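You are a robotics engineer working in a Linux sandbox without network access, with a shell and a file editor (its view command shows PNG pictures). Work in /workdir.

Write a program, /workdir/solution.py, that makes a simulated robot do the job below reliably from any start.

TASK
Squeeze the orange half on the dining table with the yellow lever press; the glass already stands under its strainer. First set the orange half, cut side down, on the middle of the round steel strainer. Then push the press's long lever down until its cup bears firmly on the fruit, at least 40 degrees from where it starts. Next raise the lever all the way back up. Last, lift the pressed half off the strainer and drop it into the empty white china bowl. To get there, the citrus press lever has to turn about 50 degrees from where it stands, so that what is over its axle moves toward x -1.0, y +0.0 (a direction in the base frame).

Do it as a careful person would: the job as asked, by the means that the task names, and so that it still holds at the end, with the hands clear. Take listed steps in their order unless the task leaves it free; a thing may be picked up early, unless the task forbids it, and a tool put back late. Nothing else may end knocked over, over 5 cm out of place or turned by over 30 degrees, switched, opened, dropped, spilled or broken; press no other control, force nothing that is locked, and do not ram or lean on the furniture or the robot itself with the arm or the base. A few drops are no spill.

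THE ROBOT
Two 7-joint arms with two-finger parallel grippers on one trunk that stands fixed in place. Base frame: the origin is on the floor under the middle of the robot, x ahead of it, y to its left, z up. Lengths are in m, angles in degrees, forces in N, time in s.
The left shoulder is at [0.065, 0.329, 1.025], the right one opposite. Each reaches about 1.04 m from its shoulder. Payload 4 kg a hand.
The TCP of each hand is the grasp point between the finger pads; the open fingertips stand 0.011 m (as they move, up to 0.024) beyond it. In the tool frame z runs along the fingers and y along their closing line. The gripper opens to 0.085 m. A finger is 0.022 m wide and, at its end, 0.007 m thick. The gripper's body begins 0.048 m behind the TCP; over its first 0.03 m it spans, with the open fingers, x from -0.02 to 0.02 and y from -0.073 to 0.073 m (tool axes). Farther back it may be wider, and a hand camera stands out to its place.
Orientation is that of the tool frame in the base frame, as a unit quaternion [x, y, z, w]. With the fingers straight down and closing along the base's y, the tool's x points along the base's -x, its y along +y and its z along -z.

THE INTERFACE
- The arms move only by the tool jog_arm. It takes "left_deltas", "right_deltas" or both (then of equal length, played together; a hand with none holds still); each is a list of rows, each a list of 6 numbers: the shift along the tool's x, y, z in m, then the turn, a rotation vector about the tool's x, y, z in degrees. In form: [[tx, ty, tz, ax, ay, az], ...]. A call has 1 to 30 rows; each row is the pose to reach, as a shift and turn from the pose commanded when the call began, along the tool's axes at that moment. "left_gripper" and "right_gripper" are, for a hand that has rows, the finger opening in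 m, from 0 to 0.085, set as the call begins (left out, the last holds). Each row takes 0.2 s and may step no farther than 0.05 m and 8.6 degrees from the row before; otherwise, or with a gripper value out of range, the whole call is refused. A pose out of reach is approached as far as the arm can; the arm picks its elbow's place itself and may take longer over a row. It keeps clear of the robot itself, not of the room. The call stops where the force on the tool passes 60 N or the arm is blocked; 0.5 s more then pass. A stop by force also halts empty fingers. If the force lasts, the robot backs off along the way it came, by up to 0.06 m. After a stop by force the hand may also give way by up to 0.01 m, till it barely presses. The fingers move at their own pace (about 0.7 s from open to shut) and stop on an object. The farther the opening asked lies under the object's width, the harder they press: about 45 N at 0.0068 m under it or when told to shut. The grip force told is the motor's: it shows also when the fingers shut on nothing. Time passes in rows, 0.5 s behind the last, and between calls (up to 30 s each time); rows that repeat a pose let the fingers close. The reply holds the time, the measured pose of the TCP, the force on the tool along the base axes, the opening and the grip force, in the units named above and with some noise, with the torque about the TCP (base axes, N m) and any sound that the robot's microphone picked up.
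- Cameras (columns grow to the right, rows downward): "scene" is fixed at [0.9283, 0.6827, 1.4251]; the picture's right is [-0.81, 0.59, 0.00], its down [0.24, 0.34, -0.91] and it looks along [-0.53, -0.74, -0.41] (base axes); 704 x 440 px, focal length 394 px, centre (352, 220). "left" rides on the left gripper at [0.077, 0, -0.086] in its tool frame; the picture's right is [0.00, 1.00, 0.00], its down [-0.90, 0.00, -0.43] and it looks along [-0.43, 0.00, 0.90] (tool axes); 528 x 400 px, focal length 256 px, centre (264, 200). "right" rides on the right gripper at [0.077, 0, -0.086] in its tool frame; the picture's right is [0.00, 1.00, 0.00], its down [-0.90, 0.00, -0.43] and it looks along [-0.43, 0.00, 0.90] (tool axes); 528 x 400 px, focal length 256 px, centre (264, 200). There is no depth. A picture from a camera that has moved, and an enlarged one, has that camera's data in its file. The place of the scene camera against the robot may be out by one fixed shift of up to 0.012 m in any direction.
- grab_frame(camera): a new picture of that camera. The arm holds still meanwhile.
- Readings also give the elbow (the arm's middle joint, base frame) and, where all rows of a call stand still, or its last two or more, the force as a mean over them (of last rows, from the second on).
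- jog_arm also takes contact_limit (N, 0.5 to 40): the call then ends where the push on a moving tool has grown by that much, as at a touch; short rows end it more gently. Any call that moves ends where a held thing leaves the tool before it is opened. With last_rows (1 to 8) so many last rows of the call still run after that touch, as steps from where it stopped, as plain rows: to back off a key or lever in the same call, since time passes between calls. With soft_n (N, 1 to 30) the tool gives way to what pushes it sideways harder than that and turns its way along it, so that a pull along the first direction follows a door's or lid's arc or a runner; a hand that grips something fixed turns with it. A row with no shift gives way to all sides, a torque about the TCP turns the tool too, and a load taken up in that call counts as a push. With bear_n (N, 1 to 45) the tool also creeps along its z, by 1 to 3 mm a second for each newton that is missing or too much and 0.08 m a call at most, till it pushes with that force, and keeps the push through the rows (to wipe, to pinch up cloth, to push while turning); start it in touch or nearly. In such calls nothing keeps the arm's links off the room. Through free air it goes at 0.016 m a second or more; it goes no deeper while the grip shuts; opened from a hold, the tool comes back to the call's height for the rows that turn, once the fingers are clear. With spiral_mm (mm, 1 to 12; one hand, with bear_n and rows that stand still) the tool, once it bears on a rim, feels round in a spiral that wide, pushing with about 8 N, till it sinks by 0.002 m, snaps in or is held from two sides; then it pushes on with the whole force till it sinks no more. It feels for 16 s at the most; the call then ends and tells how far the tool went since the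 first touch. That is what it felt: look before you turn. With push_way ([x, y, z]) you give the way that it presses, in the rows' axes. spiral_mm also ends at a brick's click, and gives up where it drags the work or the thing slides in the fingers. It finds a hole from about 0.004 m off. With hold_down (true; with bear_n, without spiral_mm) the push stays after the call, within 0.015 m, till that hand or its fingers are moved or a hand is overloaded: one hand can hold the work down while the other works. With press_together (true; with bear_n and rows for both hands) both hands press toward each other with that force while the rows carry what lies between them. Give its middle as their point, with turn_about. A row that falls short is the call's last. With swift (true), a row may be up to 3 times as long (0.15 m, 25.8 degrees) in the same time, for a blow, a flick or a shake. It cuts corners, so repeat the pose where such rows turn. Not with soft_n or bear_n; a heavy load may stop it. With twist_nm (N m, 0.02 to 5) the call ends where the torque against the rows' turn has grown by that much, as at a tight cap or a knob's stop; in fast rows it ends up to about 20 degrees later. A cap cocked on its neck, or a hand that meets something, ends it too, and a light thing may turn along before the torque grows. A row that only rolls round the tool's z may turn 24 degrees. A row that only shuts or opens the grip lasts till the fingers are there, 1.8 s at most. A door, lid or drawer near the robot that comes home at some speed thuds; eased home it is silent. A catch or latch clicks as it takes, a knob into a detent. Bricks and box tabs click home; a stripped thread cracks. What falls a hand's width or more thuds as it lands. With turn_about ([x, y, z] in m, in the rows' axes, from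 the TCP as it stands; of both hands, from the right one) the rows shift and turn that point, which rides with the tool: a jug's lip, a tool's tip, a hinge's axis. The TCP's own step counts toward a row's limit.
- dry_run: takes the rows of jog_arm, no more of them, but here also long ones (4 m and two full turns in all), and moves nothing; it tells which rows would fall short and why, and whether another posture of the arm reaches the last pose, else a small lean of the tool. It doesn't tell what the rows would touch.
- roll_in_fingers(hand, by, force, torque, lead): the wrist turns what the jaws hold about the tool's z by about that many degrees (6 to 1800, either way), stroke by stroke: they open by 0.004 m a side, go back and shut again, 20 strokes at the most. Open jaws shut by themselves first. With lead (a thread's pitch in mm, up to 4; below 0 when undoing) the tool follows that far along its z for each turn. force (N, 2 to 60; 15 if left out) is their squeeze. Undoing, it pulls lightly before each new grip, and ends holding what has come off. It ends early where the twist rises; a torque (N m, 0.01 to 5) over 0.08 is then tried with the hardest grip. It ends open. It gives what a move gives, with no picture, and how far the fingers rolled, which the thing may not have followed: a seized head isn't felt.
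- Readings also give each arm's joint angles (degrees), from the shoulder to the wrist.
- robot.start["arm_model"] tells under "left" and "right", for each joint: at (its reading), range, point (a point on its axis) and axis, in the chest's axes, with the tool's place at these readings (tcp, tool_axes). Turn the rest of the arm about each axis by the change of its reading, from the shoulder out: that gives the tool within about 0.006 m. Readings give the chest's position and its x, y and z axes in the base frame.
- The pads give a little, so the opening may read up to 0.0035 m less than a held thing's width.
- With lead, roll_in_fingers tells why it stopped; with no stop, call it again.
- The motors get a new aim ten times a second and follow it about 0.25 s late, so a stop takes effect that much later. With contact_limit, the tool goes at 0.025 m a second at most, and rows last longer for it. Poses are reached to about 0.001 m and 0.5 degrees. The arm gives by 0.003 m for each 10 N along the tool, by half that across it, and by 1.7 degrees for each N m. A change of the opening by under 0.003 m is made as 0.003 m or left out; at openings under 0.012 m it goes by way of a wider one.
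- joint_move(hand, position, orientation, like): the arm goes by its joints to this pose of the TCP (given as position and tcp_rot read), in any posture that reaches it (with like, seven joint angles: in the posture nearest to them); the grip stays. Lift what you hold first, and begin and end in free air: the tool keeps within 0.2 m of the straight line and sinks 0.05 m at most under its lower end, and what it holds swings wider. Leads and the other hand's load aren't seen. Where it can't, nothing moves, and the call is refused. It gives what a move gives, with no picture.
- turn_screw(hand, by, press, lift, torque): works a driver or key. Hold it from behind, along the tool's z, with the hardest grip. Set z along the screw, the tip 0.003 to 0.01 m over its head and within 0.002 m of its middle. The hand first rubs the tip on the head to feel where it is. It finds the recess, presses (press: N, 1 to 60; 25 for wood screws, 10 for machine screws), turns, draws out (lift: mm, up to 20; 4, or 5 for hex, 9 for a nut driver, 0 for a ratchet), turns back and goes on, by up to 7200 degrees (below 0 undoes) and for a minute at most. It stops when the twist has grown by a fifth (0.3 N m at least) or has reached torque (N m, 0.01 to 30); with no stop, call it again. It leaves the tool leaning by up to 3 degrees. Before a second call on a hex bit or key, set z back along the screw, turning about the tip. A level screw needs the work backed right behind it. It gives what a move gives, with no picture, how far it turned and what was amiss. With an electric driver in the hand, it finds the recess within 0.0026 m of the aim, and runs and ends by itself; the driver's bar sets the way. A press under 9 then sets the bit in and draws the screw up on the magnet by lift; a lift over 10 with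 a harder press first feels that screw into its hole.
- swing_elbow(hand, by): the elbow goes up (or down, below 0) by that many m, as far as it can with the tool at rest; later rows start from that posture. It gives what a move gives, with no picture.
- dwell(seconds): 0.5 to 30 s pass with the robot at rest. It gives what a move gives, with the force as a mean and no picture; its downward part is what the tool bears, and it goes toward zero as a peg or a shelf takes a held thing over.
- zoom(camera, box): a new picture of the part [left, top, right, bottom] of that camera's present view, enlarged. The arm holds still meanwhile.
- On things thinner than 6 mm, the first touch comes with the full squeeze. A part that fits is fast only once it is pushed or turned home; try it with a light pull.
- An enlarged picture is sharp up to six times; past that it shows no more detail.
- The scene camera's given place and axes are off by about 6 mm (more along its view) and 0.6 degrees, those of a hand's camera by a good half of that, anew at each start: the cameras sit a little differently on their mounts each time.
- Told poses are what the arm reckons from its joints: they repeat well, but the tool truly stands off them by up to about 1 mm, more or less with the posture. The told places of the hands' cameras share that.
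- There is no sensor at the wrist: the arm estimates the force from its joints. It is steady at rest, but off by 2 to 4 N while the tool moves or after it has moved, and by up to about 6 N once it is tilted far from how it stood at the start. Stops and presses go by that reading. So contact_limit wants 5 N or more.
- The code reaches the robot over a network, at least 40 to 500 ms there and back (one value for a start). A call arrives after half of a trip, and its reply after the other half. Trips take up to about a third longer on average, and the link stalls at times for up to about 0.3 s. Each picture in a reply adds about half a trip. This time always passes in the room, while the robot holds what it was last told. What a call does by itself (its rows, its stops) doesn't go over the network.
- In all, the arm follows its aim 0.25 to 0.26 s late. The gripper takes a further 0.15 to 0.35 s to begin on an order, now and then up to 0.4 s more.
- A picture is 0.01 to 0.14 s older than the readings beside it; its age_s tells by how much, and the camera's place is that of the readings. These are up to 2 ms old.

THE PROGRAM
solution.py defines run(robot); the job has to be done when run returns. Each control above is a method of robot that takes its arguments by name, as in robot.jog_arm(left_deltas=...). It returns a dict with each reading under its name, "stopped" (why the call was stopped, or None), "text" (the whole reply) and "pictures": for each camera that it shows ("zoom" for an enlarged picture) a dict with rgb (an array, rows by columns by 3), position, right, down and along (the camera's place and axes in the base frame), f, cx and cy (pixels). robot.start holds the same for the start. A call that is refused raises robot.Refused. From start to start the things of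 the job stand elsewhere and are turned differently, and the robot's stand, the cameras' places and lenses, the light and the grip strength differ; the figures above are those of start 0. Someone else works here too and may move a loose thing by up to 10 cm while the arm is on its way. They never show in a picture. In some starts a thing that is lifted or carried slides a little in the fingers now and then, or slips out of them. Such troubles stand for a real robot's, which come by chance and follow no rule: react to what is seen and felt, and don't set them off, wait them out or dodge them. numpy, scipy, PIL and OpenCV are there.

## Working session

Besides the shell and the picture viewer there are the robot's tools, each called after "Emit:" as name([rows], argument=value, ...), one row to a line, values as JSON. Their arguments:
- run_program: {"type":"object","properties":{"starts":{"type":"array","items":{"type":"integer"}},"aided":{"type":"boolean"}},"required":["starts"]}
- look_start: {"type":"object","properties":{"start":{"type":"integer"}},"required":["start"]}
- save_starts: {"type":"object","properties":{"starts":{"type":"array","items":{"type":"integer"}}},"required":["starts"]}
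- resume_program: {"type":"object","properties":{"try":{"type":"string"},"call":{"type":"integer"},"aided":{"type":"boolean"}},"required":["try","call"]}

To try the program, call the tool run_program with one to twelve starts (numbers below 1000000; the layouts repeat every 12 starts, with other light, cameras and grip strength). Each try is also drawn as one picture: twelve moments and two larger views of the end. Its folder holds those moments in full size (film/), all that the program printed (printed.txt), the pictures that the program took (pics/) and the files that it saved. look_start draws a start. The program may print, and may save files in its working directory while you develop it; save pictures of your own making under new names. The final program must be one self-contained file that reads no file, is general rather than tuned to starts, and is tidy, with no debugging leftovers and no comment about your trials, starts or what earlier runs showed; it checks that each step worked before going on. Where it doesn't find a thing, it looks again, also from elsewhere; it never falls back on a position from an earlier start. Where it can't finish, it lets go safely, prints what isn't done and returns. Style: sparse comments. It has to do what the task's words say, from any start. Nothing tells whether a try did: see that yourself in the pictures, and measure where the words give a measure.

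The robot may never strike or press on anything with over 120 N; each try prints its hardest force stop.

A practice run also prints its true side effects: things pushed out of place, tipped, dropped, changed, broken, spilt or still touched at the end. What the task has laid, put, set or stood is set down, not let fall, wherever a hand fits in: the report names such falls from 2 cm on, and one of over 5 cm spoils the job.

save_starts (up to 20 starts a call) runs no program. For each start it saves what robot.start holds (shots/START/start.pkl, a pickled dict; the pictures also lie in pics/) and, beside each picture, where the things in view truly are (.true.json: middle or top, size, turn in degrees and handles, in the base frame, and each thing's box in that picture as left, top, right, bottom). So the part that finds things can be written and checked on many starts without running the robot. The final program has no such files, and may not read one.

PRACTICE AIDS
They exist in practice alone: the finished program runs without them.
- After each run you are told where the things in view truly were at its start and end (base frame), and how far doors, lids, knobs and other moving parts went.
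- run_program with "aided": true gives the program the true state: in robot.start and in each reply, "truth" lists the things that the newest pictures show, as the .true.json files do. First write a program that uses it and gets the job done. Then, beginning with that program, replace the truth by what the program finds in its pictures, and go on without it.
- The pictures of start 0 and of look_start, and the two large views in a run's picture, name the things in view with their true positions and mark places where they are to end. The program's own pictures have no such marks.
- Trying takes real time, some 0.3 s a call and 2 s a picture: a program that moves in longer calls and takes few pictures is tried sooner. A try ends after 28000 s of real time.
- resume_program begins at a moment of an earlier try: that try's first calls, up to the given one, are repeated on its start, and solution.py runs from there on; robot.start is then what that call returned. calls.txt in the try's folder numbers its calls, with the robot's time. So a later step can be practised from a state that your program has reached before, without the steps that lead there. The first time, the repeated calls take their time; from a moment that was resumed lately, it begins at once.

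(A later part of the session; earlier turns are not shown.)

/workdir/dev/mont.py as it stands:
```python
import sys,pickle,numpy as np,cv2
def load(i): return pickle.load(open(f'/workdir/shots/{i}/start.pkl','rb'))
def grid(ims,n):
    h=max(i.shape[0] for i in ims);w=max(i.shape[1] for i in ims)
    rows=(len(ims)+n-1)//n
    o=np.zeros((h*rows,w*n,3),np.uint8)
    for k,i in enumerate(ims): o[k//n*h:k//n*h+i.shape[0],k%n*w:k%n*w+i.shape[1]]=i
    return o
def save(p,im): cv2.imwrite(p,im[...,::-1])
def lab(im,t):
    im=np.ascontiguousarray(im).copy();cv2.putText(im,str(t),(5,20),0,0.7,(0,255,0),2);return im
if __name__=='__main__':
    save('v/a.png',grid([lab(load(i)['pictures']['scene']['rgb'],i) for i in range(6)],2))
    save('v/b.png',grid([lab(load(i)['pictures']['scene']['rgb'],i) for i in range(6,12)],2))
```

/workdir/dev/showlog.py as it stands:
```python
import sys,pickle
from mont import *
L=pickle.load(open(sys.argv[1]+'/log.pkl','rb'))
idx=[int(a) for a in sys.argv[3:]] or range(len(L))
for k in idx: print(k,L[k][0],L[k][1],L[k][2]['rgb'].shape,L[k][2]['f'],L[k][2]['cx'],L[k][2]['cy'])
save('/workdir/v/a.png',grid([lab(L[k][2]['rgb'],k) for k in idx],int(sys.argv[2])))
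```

View /workdir/v/a.png

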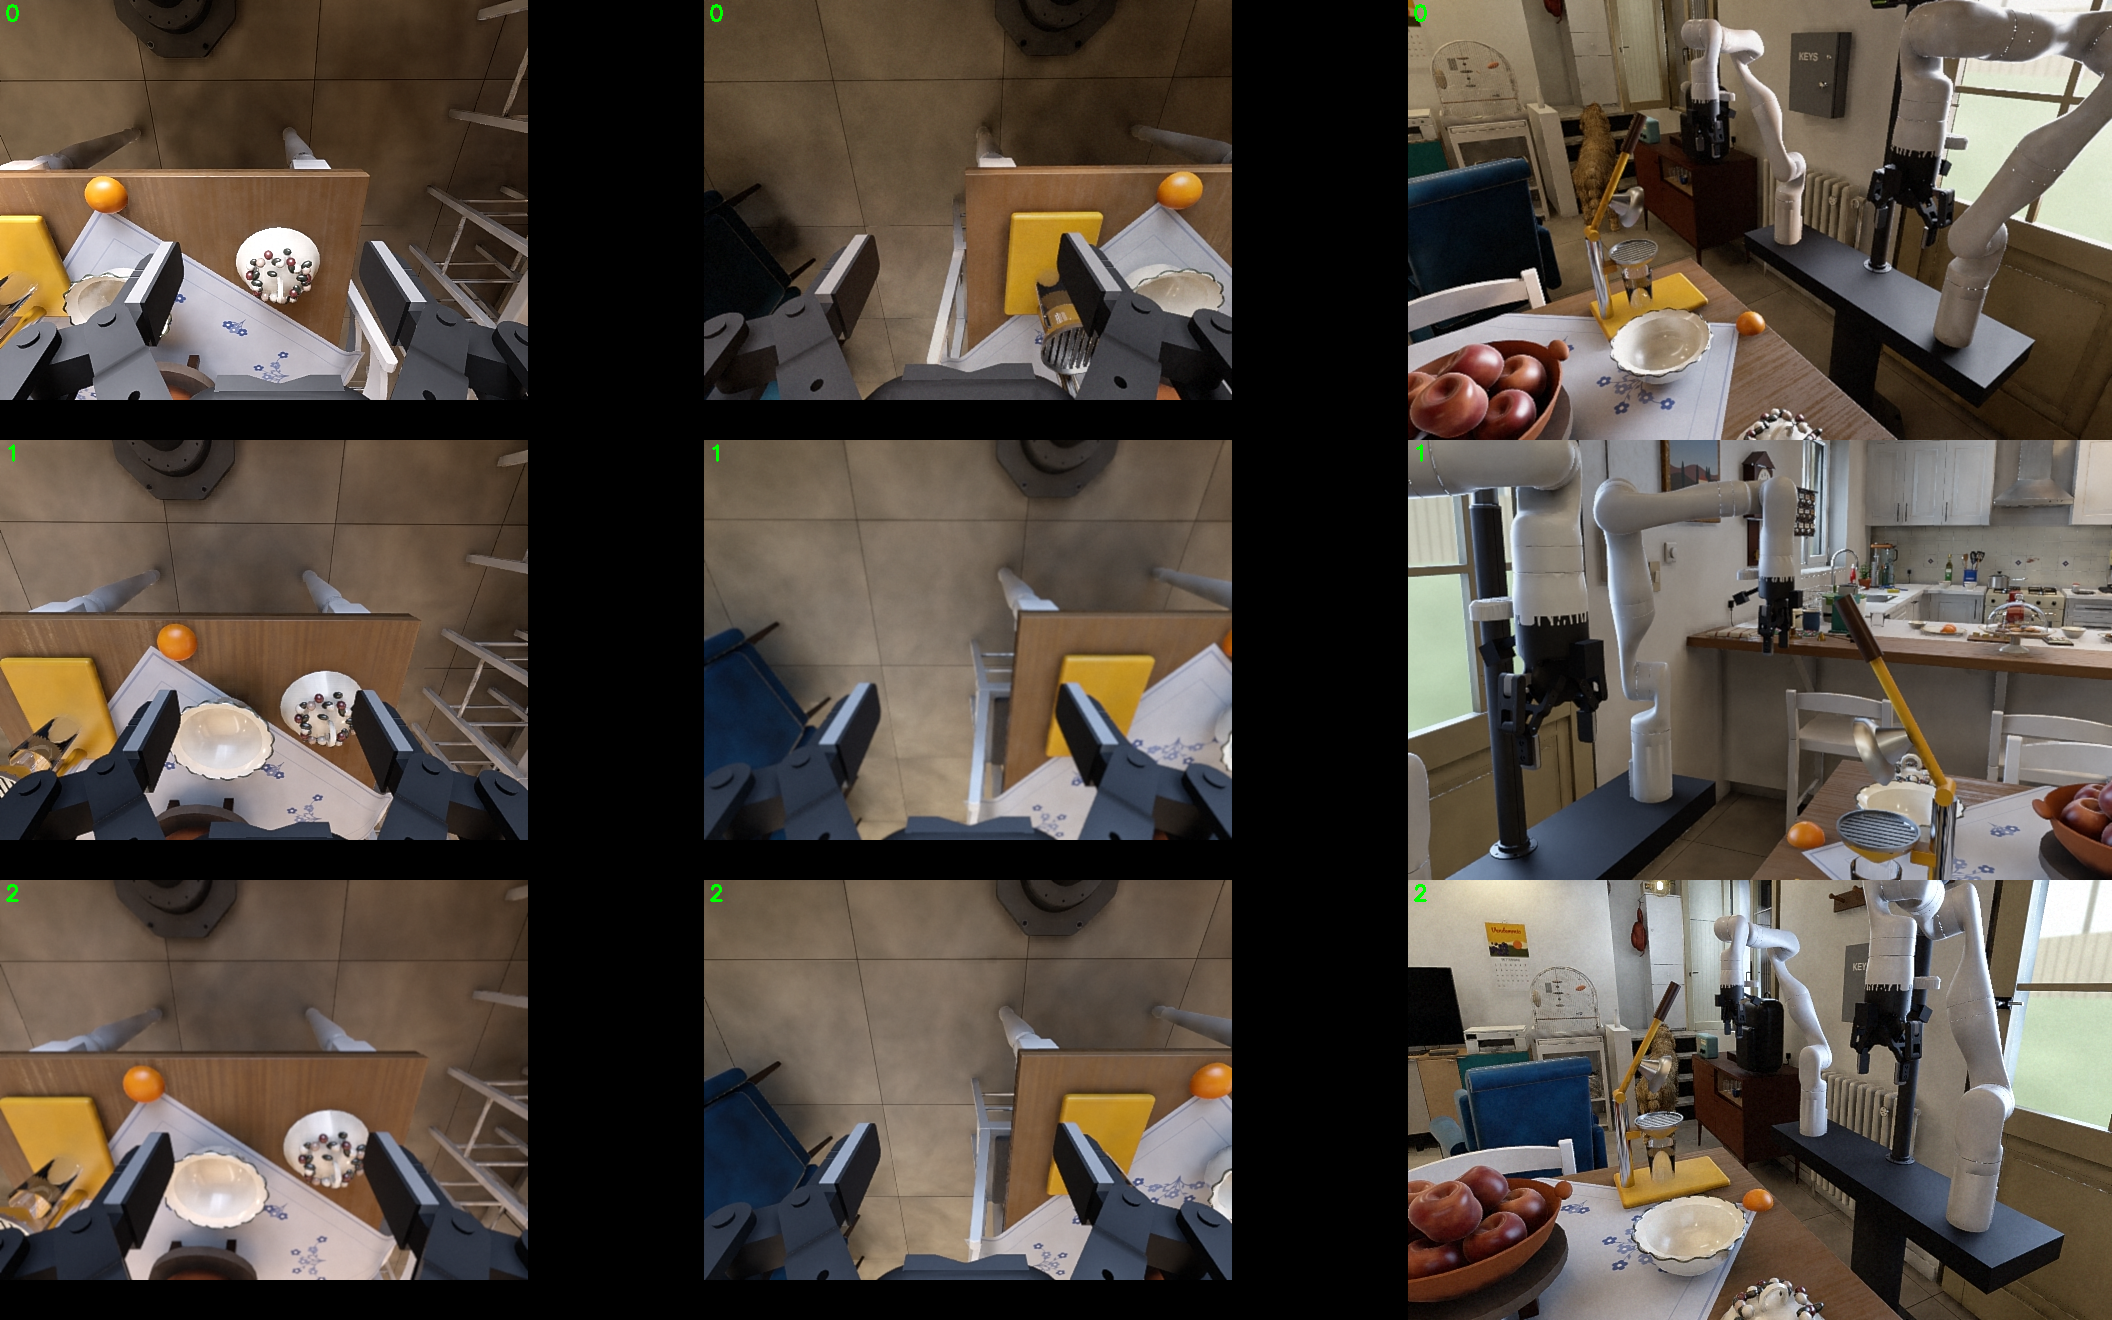

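```bash
cd /workdir; python dev/showlog.py runs/004_start0 4 2>&1 | head -40; python - <<'E'
import sys; sys.path.insert(0,'dev')
from mont import *
import pickle
L=pickle.load(open('runs/004_start0/log.pkl','rb'))
ims=[lab(l[2]['rgb'],'%d %s'%(k,l[0])) for k,l in enumerate(L) if l[1]!='scene']
save('v/a.png',grid(ims[:16],4))
E
```

```text
0 pre left (400, 528, 3) 255.9 264.0 200.0
1 closed left (400, 528, 3) 255.9 264.0 200.0
2 front left (400, 528, 3) 255.9 264.0 200.0
3 over left (400, 528, 3) 255.9 264.0 200.0
4 down left (400, 528, 3) 255.9 264.0 200.0
5 placed left (400, 528, 3) 255.9 264.0 200.0
6 lever pre right (400, 528, 3) 255.9 264.0 200.0
7 lever held right (400, 528, 3) 255.9 264.0 200.0
8 lever 5 left (400, 528, 3) 511.9 264.0 200.0
9 lever 10 left (400, 528, 3) 511.9 264.0 200.0
10 lever 20 left (400, 528, 3) 511.9 264.0 200.0
11 lever 30 left (400, 528, 3) 511.9 264.0 200.0
12 lever 40 left (400, 528, 3) 511.9 264.0 200.0
13 lever 43 left (400, 528, 3) 511.9 264.0 200.0
14 lever 46 left (400, 528, 3) 511.9 264.0 200.0
15 lever 48 left (400, 528, 3) 511.9 264.0 200.0
16 lever 50 left (400, 528, 3) 511.9 264.0 200.0
17 lever 51 left (400, 528, 3) 511.9 264.0 200.0
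18 lever 52 left (400, 528, 3) 511.9 264.0 200.0
19 lever 53 left (400, 528, 3) 511.9 264.0 200.0
20 lever 54 left (400, 528, 3) 511.9 264.0 200.0
21 lever 55 left (400, 528, 3) 511.9 264.0 200.0
22 lever 56 left (400, 528, 3) 511.9 264.0 200.0
23 lever 57 left (400, 528, 3) 511.9 264.0 200.0
24 lever 58 left (400, 528, 3) 511.9 264.0 200.0
25 lever 59 left (400, 528, 3) 511.9 264.0 200.0
26 lever 60 left (400, 528, 3) 511.9 264.0 200.0
27 lever 61 left (400, 528, 3) 511.9 264.0 200.0
28 pressed left (400, 528, 3) 511.9 264.0 200.0
29 raised left (400, 528, 3) 511.9 264.0 200.0
30 again left (400, 528, 3) 255.9 264.0 200.0
31 closed left (400, 528, 3) 255.9 264.0 200.0
32 out left (400, 528, 3) 255.9 264.0 200.0
33 over bowl left (400, 528, 3) 255.9 264.0 200.0
34 in bowl left (400, 528, 3) 255.9 264.0 200.0
35 end left (400, 528, 3) 255.9 264.0 200.0
```

View /workdir/v/a.png

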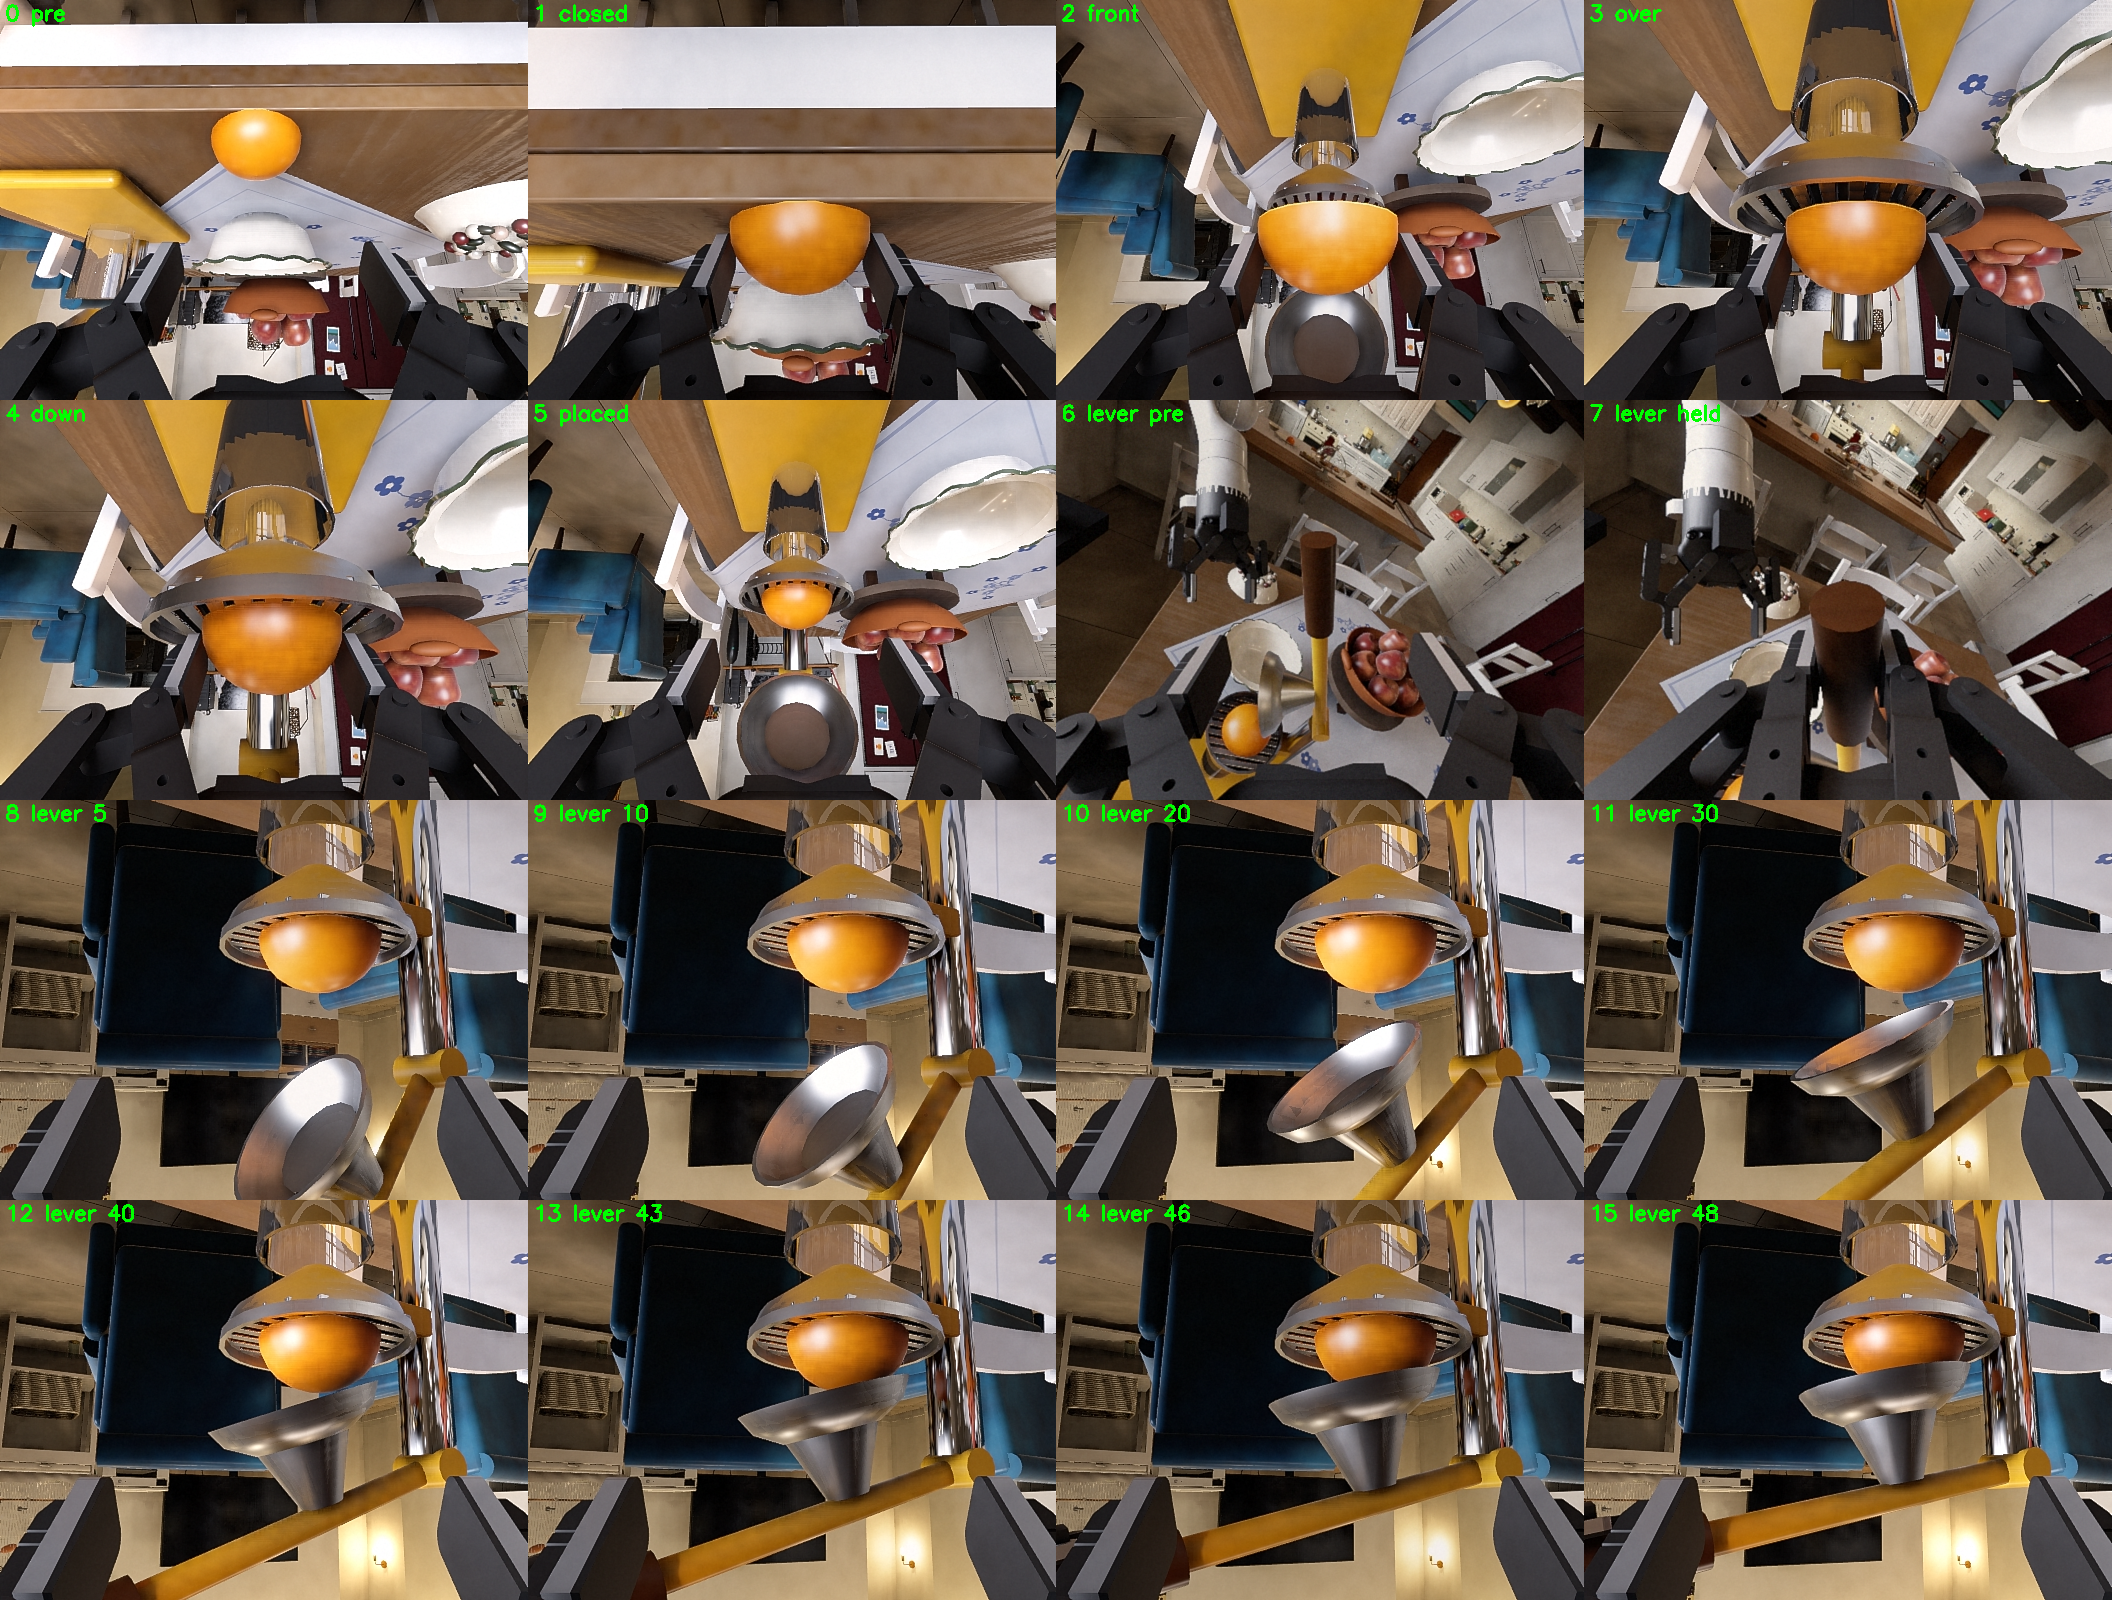

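```bash
cd /workdir; python - <<'E'
import sys; sys.path.insert(0,'dev')
from mont import *
import pprint
s=load(1)
for h in ('left','right'):
    m=s['arm_model'][h]
    for k,v in m.items(): print(h,k,v)
for i in range(20):
    s=load(i);print(i,s['left_joint angles'],s['left_elbow'],s['right_joint angles'],s['right_elbow'])
print([k for k in s])
E
cat runs/009_start1/printed.txt | cut -c1-220 | head -30
```

```text
left at [-109.5, -21.69, -76.64, 89.8, -21.15, 95.0, -148.02]
left range [[-175.0, 175.0], [-126.0, 126.0], [-175.0, 175.0], [2.0, 145.0], [-175.0, 175.0], [-117.0, 117.0], [-175.0, 175.0]]
left point [[0.06, 0.33, -0.1284], [0.0549, 0.3282, 0.0], [0.0749, 0.2528, 0.1955], [0.1041, 0.1745, 0.3887], [0.2838, 0.2792, 0.4049], [0.3735, 0.3348, 0.4143], [0.3738, 0.3348, 0.2468]]
left axis [[0.0, 0.0, -1.0], [-0.9426, -0.3338, 0.0], [0.1234, -0.3484, 0.9292], [-0.5196, 0.775, 0.3596], [0.8459, 0.526, 0.0887], [-0.5281, 0.8492, 0.0001], [0.0013, 0.001, -1.0]]
left slides [False, False, False, False, False, False, False]
left tcp [0.374, 0.3349, 0.1048]
left tool_axes [[-1.0, 0.0018, -0.0013], [0.0018, 1.0, 0.001], [0.0013, 0.001, -1.0]]
right at [-70.33, 25.23, -101.7, 89.8, 24.76, 95.15, 149.84]
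right range [[-175.0, 175.0], [-126.0, 126.0], [-175.0, 175.0], [2.0, 145.0], [-175.0, 175.0], [-117.0, 117.0], [-175.0, 175.0]]
right point [[0.06, -0.33, -0.1284], [0.0549, -0.3318, 0.0], [0.0791, -0.4184, 0.1903], [0.1062, -0.498, 0.3833], [0.2825, -0.3887, 0.4046], [0.3736, -0.3355, 0.4141], [0.3734, -0.3353, 0.2466]]
right axis [[0.0, 0.0, 1.0], [0.9417, 0.3366, 0.0], [-0.1435, 0.4014, -0.9046], [-0.489, 0.7659, 0.4174], [-0.8609, -0.5009, -0.0895], [-0.5029, 0.8643, 0.0004], [0.0004, -0.0002, 1.0]]
right slides [False, False, False, False, False, False, False]
right tcp [0.3734, -0.3353, 0.1046]
right tool_axes [[-1.0, -0.0006, 0.0004], [-0.0006, 1.0, 0.0002], [-0.0004, 0.0002, -1.0]]
0 [99.7, -22.5, 72.9, 92.9, 21.5, 93.7, 153.4] [0.0959, 0.481, 1.4162] [104.3, -27.7, 70.1, 92.8, 26.1, 96.5, 146.6] [0.1162, -0.5119, 1.4]
1 [-109.5, -21.7, -76.6, 89.8, -21.2, 95.0, -148.0] [0.1041, 0.1748, 1.413] [-70.3, 25.2, -101.7, 89.8, 24.8, 95.2, 149.8] [0.106, -0.4979, 1.408]
2 [-107.6, -17.4, -80.6, 89.8, -17.2, 92.9, -153.5] [0.0899, 0.2011, 1.4239] [-70.4, 25.2, -101.6, 89.8, 24.7, 95.1, 149.9] [0.1061, -0.498, 1.4079]
3 [-109.1, -20.9, -77.5, 89.9, -20.2, 94.6, -149.3] [0.1011, 0.1791, 1.416] [104.6, -28.0, 69.9, 92.9, 26.4, 96.7, 146.2] [0.1182, -0.5141, 1.399]
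4 [-107.1, -16.5, -81.3, 89.8, -16.4, 92.5, -154.7] [0.0871, 0.2071, 1.426] [104.6, -28.0, 69.9, 92.9, 26.4, 96.7, 146.2] [0.118, -0.514, 1.3989]
5 [113.2, -37.8, 63.3, 92.8, 34.4, 103.7, 133.5] [0.1681, 0.5601, 1.3609] [104.6, -28.0, 69.9, 92.8, 26.4, 96.7, 146.2] [0.118, -0.514, 1.3988]
6 [-107.5, -17.3, -80.6, 89.9, -17.3, 93.0, -153.7] [0.089, 0.2009, 1.425] [-70.3, 25.4, -101.7, 89.8, 24.7, 95.2, 149.8] [0.1071, -0.499, 1.408]
7 [99.7, -22.5, 72.9, 92.9, 21.5, 93.8, 153.4] [0.096, 0.481, 1.4158] [104.3, -27.7, 70.1, 92.9, 26.1, 96.5, 146.6] [0.1161, -0.5118, 1.3999]
8 [-109.1, -20.6, -77.6, 89.9, -20.3, 94.5, -149.3] [0.1009, 0.181, 1.416] [104.4, -28.0, 69.9, 92.8, 26.3, 96.8, 146.2] [0.117, -0.5141, 1.399]
9 [-106.2, -13.5, -84.5, 89.8, -13.4, 91.4, -158.5] [0.078, 0.2259, 1.432] [104.3, -27.7, 70.1, 92.9, 26.1, 96.5, 146.7] [0.1158, -0.512, 1.4]
10 [-109.0, -20.7, -77.5, 89.9, -20.2, 94.5, -149.4] [0.1011, 0.1811, 1.4161] [104.6, -28.0, 69.8, 92.8, 26.4, 96.7, 146.1] [0.118, -0.514, 1.399]
11 [-68.9, 27.6, -103.8, 89.8, 27.0, 96.4, 146.8] [0.1161, 0.5119, 1.4] [104.9, -28.0, 70.3, 92.6, 26.4, 97.0, 146.2] [0.119, -0.5132, 1.3992]
12 [-69.0, 27.8, -104.0, 89.8, 27.0, 96.3, 146.9] [0.1158, 0.513, 1.4002] [104.6, -28.1, 69.9, 92.9, 26.4, 96.8, 146.3] [0.1179, -0.5139, 1.3989]
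13 [-106.2, -13.5, -84.5, 89.9, -13.5, 91.4, -158.5] [0.078, 0.2259, 1.4321] [104.3, -27.6, 70.1, 92.9, 26.1, 96.4, 146.6] [0.1161, -0.512, 1.4]
14 [110.5, -34.9, 65.4, 92.8, 32.1, 101.4, 137.4] [0.1509, 0.548, 1.373] [-70.2, 25.2, -101.6, 89.8, 24.8, 95.2, 149.8] [0.1058, -0.4979, 1.4079]
15 [-109.2, -21.0, -77.2, 89.7, -20.6, 94.7, -148.8] [0.1021, 0.178, 1.415] [-70.3, 25.3, -101.6, 89.8, 24.8, 95.1, 149.9] [0.1059, -0.4979, 1.4078]
16 [-107.1, -16.5, -81.4, 89.8, -16.3, 92.5, -154.7] [0.0869, 0.2069, 1.4259] [104.5, -28.0, 69.9, 92.9, 26.4, 96.8, 146.3] [0.118, -0.514, 1.399]
17 [-109.5, -21.7, -76.6, 89.8, -21.2, 95.0, -148.0] [0.1039, 0.1751, 1.414] [-70.3, 25.3, -101.6, 89.8, 24.8, 95.2, 149.8] [0.1062, -0.498, 1.4081]
18 [-109.5, -21.7, -76.6, 89.9, -21.2, 95.0, -148.0] [0.104, 0.1741, 1.413] [-70.3, 25.2, -101.7, 89.8, 24.8, 95.1, 149.8] [0.1058, -0.4979, 1.4082]
19 [-109.1, -20.6, -77.6, 89.9, -20.2, 94.5, -149.3] [0.1012, 0.1809, 1.416] [104.6, -28.0, 69.9, 92.8, 26.4, 96.7, 146.2] [0.1179, -0.5129, 1.399]
['stopped', 'text', 't', 'left_position', 'left_tcp_rot', 'left_force', 'left_torque', 'left_gripper_width', 'left_grasp_force', 'left_joint angles', 'left_elbow', 'right_position', 'right_tcp_rot', 'right_force', 'right_torque', 'right_gripper_width', 'right_grasp_force', 'right_joint angles', 'right_elbow', 'chest position', 'chest axes', 'pictures', 'arm_model']
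l t 1.8 [0.4  0.22 1.13] err [-0.1 -0.7  0.1] 0.2 F [ 1.5 -0.7 -0.8] w 0.0851 0.1 q [ -71.  -36.  -44.  110.  -43.   73. -139.]   []
PIC survey left True [0.499, 0.177, 0.806] 0 bowl [0.677, 0.255, 0.829] S [0.68, -0.07, 0.96] 0.5
r t 3.9 [ 0.4  -0.33  1.13] err [-0.5  0.5 -0.3] 0.3 F [ 0.  -1.9 -1.3] w 0.0851 0.1 q [ -95.   44. -136.  114.   44.   67.  153.]   []
PIC survey right True [0.499, 0.177, 0.806] 0 bowl [0.677, 0.255, 0.829] S [0.68, -0.07, 0.96] 0.5
r t 6.0 [ 0.48 -0.36  1.08] err [-0.   0.2  0. ] 0.3 F [ 0.4 -0.8  0.5] w 0.0851 0.1 q [ -66.   88. -142.  110.   68.   86.  175.]   []
PIC watch right True [0.499, 0.177, 0.806] 0 bowl [0.677, 0.255, 0.829] S [0.68, -0.07, 0.96] 0.5
l t 8.3 [0.464 0.177 0.923] err [-0.4  0.1 -0.5] 0.3 F [ 0.7 -0.3  0.4] w 0.0851 0.0 q [ -93.  -44.  -88.  126.  -72.   42. -135.]   []
PIC pre left True [0.499, 0.177, 0.806] 0 bowl [0.677, 0.255, 0.829] S [0.68, -0.07, 0.96] 0.5
l t 10.4 [0.458 0.177 0.848] err [-0.3 -0.2  0.1] 0.3 F [ 1.1 -1.2 -0.3] w 0.0851 0.2 q [ -92.  -71.  -91.  145. -127.   54. -103.]   []
PIC near left True [0.499, 0.177, 0.806] 0 bowl [0.677, 0.255, 0.829] S [0.68, -0.07, 0.96] 0.5
l t 12.0 [0.494 0.177 0.816] err [-0.3 -0.2 -0. ] 0.3 F [ 0.5 -0.3 -0.5] w 0.0851 0.1 q [ -98.  -77.  -96.  140. -133.   57. -103.]   []
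l t 14.0 [0.494 0.177 0.798] err [-0.  -0.1  6.7] 0.2 F [ 0.4 -2.6 -0.8] w 0.0851 0.3 q [ -99.  -79.  -98.  140. -135.   58. -103.] stopped in row 7 (left hand): the force on the tool changed by as much as was asked; the
l t 15.0 [0.494 0.177 0.813] err [-0.3 -0.2 -0.5] 0.3 F [ 1.1 -1.3 -0.8] w 0.0851 0.1 q [ -98.  -78.  -97.  140. -133.   57. -103.]   []
l t 17.5 [0.494 0.177 0.813] err [-0.7 -0.1 -0.2] 0.2 F [ 1.6 -1.3 -1.1] w 0.0649 20.1 q [ -98.  -78.  -97.  140. -133.   57. -103.]   []
PIC closed left True [0.499, 0.177, 0.806] 0 bowl [0.677, 0.255, 0.829] S [0.68, -0.07, 0.96] 0.5
l t 19.1 [0.494 0.177 0.853] err [-0.2 -0.2 -0.2] 0.2 F [ 1.2 -1.6 -2.1] w 0.0649 19.6 q [ -97.  -70.  -92.  140. -125.   53. -104.]   []
PIC lifted left True [0.5, 0.177, 0.846] 0 bowl [0.677, 0.255, 0.829] S [0.68, -0.07, 0.96] 0.5
l t 21.3 [0.54  0.177 1.033] err [-0.1  0.  -0.2] 0.2 F [ 2.1 -1.  -2.7] w 0.0649 19.2 q [ -91.  -48.  -75.  120.  -80.   45. -131.]   []
l t 24.1 [ 0.555 -0.07   1.033] err [-0.5  1.7 -0.7] 0.5 F [ 1.7  0.  -2.7] w 0.0649 19.7 q [ -93.  -84.  -54.   88.  -88.   80. -175.]   []
PIC front left True [0.561, -0.068, 1.026] 0 bowl [0.677, 0.255, 0.829] S [0.68, -0.07, 0.96] 0.5
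PIC front right True [0.561, -0.068, 1.026] 0 bowl [0.677, 0.255, 0.829] S [0.68, -0.07, 0.96] 0.5
l t 25.2 [ 0.637 -0.07   1.021] err [-83.    2.2  11.7] 0.5 F [ 1.7  0.  -2.6] w 0.0649 19.5 q [ -93.  -84.  -54.   88.  -88.   80. -175.]   []
l t 27.2 [ 0.673 -0.07   0.986] err [-83.5   1.5  11. ] 0.5 F [ 2.2 -1.8 -1.1] w 0.0649 19.6 q [ -96.  -85.  -59.   86.  -91.   75. -175.]   []
PIC over left True [0.596, -0.069, 0.99] 0 bowl [0.677, 0.255, 0.829] S [0.68, -0.07, 0.96] 0.5
l t 30.3 [ 0.673 -0.07   0.966] err [-83.1   1.5  11.6] 0.5 F [2.2 0.3 1.9] w 0.0645 18.7 q [ -96.  -87.  -60.   88.  -92.   74. -175.]   []
l t 32.1 [ 0.673 -0.07   0.966] err [-83.1   1.5  11.7] 0.6 F [2.3 0.4 1.7] w 0.0796 0.0 q [ -96.  -87.  -60.   88.  -92.   74. -175.]   ['heard']
l t 33.7 [ 0.63  -0.07   1.008] err [-82.8   2.   11.5] 0.6 F [ 1.  -1.8 -1.4] w 0.0796 0.1 q [ -91.  -83.  -57.   90.  -86.   77. -175.]   []
l t 35.4 [ 0.535 -0.07   1.073] err [-83.7   2.7   9.6] 1.2 F [ 0.9 -2.5 -0.8] w 0.0796 0.0 q [ -94.  -80.  -38.   84.  -86.  108. -175.]   []
PIC placed left True [0.566, -0.09, 0.828] 143 bowl [0.677, 0.255, 0.829] S [0.68, -0.07, 0.96] 0.5
PIC placed right True [0.566, -0.09, 0.828] 143 bowl [0.677, 0.255, 0.829] S [0.68, -0.07, 0.96] 0.5
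```

```bash
cd /workdir; cat > solution.py <<'E'
import numpy as np, pickle
from scipy.spatial.transform import Rotation as Rot
def tool(yaw=0,tilt=0):
    return Rot.from_euler('ZY',[yaw,180-tilt],degrees=True).as_matrix()
def run(robot):
    s=robot.start
    p0=np.array(s['left_position'])
    R=tool(-15,30)
    try:
        rep=robot.joint_move(hand='left',position=p0.tolist(),orientation=Rot.from_matrix(R).as_quat().tolist(),like=[-70,45,-120,105,45,75,135])
        print(rep['text'])
    except robot.Refused as e: print('refused',e);return
    p0=np.array(rep['left_position']);R0=Rot.from_quat(rep['left_tcp_rot']).as_matrix()
    def rows(poses): return [np.r_[R0.T@(np.array(p)-p0),Rot.from_matrix(R0.T@R).as_rotvec(degrees=True)].tolist() for p,R in poses]
    first=2
    for o in ([0.522,0.283],[0.48,0.35],[0.6,0.3],[0.49,0.15],[0.49,0.0],[0.56,-0.17]):
        out=[]
        for yaw in (-60,-45,-30,-15,0,15,30,45,60):
            g=np.array(o+[0.813])
            d=robot.dry_run(left_deltas=rows([(g+[0,0,0.11],tool(yaw,30)),(g+[0,0,0.04],tool(yaw,45)),(g,tool(yaw,45)),(g+[0,0,0.06],tool(yaw,45)),([0.55,-0.07,1.03],tool(0,45)),([0.675,-0.07,0.985],tool(0,45))]))
            if o[0]==0.522 and yaw in(-45,0): print(yaw,{k:v for k,v in d.items() if k not in s or k in('text','stopped')})
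            out.append((yaw,d['text'][:60]))
        print(o,out)
E
```

```text
(no output)
```

Emit:
run_program(starts=[3], aided=true)

```text
start 3: the program ran to its end; ended at 18 s after 55 calls; force stops 0; side effects: none; picture: runs/010_start3/film.png
truly, at the start (base frame, m): orange half middle [0.522, 0.283, 0.806], turned -56.0 degrees; citrus press strainer top [0.68, -0.07, 0.96], turned -90.0 degrees; citrus press lever middle [0.691, -0.07, 1.131], turned to 0.5 degrees (shut 0.0, open 60.0); china bowl middle [0.725, 0.169, 0.829], turned -87.0 degrees; china lid middle [0.65, 0.46, 0.84], turned -180.0 degrees
truly, at the end (base frame, m): orange half middle [0.522, 0.283, 0.806], turned -56.0 degrees; citrus press strainer top [0.68, -0.07, 0.96], turned -90.0 degrees; citrus press lever middle [0.691, -0.07, 1.131], turned to 0.5 degrees (shut 0.0, open 60.0); china bowl middle [0.725, 0.169, 0.829], turned -87.0 degrees; china lid middle [0.65, 0.46, 0.84], turned -180.0 degrees
truly, parts that move: citrus press lever turns from 0 (shut) to 60 (open) degrees: 0.5 at the start, 0.5 to 0.5 on the way, 0.5 at the end
ht_joint angles: [104.6, -28.0, 69.9, 92.9, 26.4, 96.7, 146.2]
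right_elbow: [0.1182, -0.5141, 1.399]
chest position: [0.0001, -0.0001, 1.0246]
chest axes: [[1.0, 0.0, 0.0], [0.0, 1.0, 0.0], [0.0, 0.0, 1.0]]
-45 {'stopped': None, 'text': 'every row is in reach', 'every row is in reach': ''}
0 {'stopped': None, 'text': 'every row is in reach', 'every row is in reach': ''}
[0.522, 0.283] [(-60, 'left hand would fall short: row 2, 3, 4 (row 2: joint 7 at i'), (-45, 'every row is in reach'), (-30, 'every row is in reach'), (-15, 'every row is in reach'), (0, 'every row is in reach'), (15, 'every row is in reach'), (30, 'every row is in reach'), (45, 'every row is in reach'), (60, 'every row is in reach')]
[0.48, 0.35] [(-60, 'left hand would fall short: row 1, 2, 3, 4 (row 1: joint 6, '), (-45, 'every row is in reach'), (-30, 'every row is in reach'), (-15, 'left hand would fall short: row 2, 3, 4 (row 2: joint 4 at i'), (0, 'left hand would fall short: row 2, 3, 4, 5 (row 2: joint 4 a'), (15, 'left hand would fall short: row 2, 3, 4 (row 2: joint 4 at i'), (30, 'every row is in reach'), (45, 'every row is in reach'), (60, 'every row is in reach')]
[0.6, 0.3] [(-60, 'left hand would fall short: row 1, 2, 3, 4, 5 (row 1: joint '), (-45, 'every row is in reach'), (-30, 'every row is in reach'), (-15, 'every row is in reach'), (0, 'every row is in reach'), (15, 'every row is in reach'), (30, 'every row is in reach'), (45, 'every row is in reach'), (60, 'every row is in reach')]
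[0.49, 0.15] [(-60, 'every row is in reach'), (-45, 'every row is in reach'), (-30, 'every row is in reach'), (-15, 'every row is in reach'), (0, 'every row is in reach'), (15, 'every row is in reach'), (30, 'every row is in reach'), (45, 'every row is in reach'), (60, 'every row is in reach')]
[0.49, 0.0] [(-60, 'every row is in reach'), (-45, 'every row is in reach'), (-30, 'every row is in reach'), (-15, 'every row is in reach'), (0, 'every row is in reach'), (15, 'every row is in reach'), (30, 'every row is in reach'), (45, 'every row is in reach'), (60, 'every row is in reach')]
[0.56, -0.17] [(-60, 'every row is in reach'), (-45, 'every row is in reach'), (-30, 'every row is in reach'), (-15, 'every row is in reach'), (0, 'every row is in reach'), (15, 'every row is in reach'), (30, 'left hand would fall short: row 1, 2, 3, 4, 5 (row 1: the ar'), (45, 'left hand would fall short: row 1, 2, 3, 4, 5 (row 1: the ar'), (60, 'left hand would fall short: row 1, 2, 3, 4, 5, 6 (row 1: joi')]
```

```bash
cd /workdir; head -c 1500 runs/010_start3/printed.txt; head -5 runs/010_start3/calls.txt | cut -c1-250; python - <<'E'
import sys; sys.path.insert(0,'dev')
from mont import *
import pickle
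ims=[]
for st in (1,2,3,9):
    L=pickle.load(open(f'runs/009_start{st}/log.pkl','rb'))
    for k,l in enumerate(L):
        if l[0] in('survey','watch'): ims.append(lab(l[2]['rgb'],'%d %d %s'%(st,k,l[0])))
    ims.append([lab(l[2]['rgb'],l[0]) for l in L if l[0]=='pre'][0])
save('v/a.png',grid(ims[:16],4))
E
```

```text
t: 15.2
left_position: [0.3728, 0.3351, 1.1284]
left_tcp_rot: [0.125, 0.958, -0.035, 0.255]
left_force: [0.0, -0.3, -0.6]
left_torque: [-0.02, -0.16, 0.08]
left_gripper_width: 0.0851
left_grasp_force: 0.1
left_joint angles: [-85.5, 47.0, -140.9, 113.2, 48.3, 82.3, 138.4]
left_elbow: [0.068, 0.635, 1.3149]
right_position: [0.3736, -0.3349, 1.1292]
right_tcp_rot: [0.0, 1.0, 0.0, 0.0]
right_force: [-0.3, -1.5, -0.5]
right_torque: [0.19, -0.04, 0.02]
right_gripper_width: 0.0851
right_grasp_force: 0.1
right_joint angles: [104.6, -28.0, 69.9, 92.9, 26.4, 96.7, 146.2]
right_elbow: [0.1182, -0.5141, 1.399]
chest position: [0.0001, -0.0001, 1.0246]
chest axes: [[1.0, 0.0, 0.0], [0.0, 1.0, 0.0], [0.0, 0.0, 1.0]]
-45 {'stopped': None, 'text': 'every row is in reach', 'every row is in reach': ''}
0 {'stopped': None, 'text': 'every row is in reach', 'every row is in reach': ''}
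[0.522, 0.283] [(-60, 'left hand would fall short: row 2, 3, 4 (row 2: joint 7 at i'), (-45, 'every row is in reach'), (-30, 'every row is in reach'), (-15, 'every row is in reach'), (0, 'every row is in reach'), (15, 'every row is in reach'), (30, 'every row is in reach'), (45, 'every row is in reach'), (60, 'every row is in reach')]
[0.48, 0.35] [(-60, 'left hand would fall short: row 1, 2, 3, 4 (row 1: joint 6, '), (-45, 'every row is in reach'), (-30, 'every row is in reach'), (-15, 'left hand would fall short: row 2, 3, 4 (row 2: joint 4 at i'), (0, 'left hand would fall short: row 2, 3, 4, 5 (row 2: joint 4 a1 15.2 s joint_move
2 15.2 s dry_run
3 15.3 s dry_run
4 15.3 s dry_run
5 15.4 s dry_run
```

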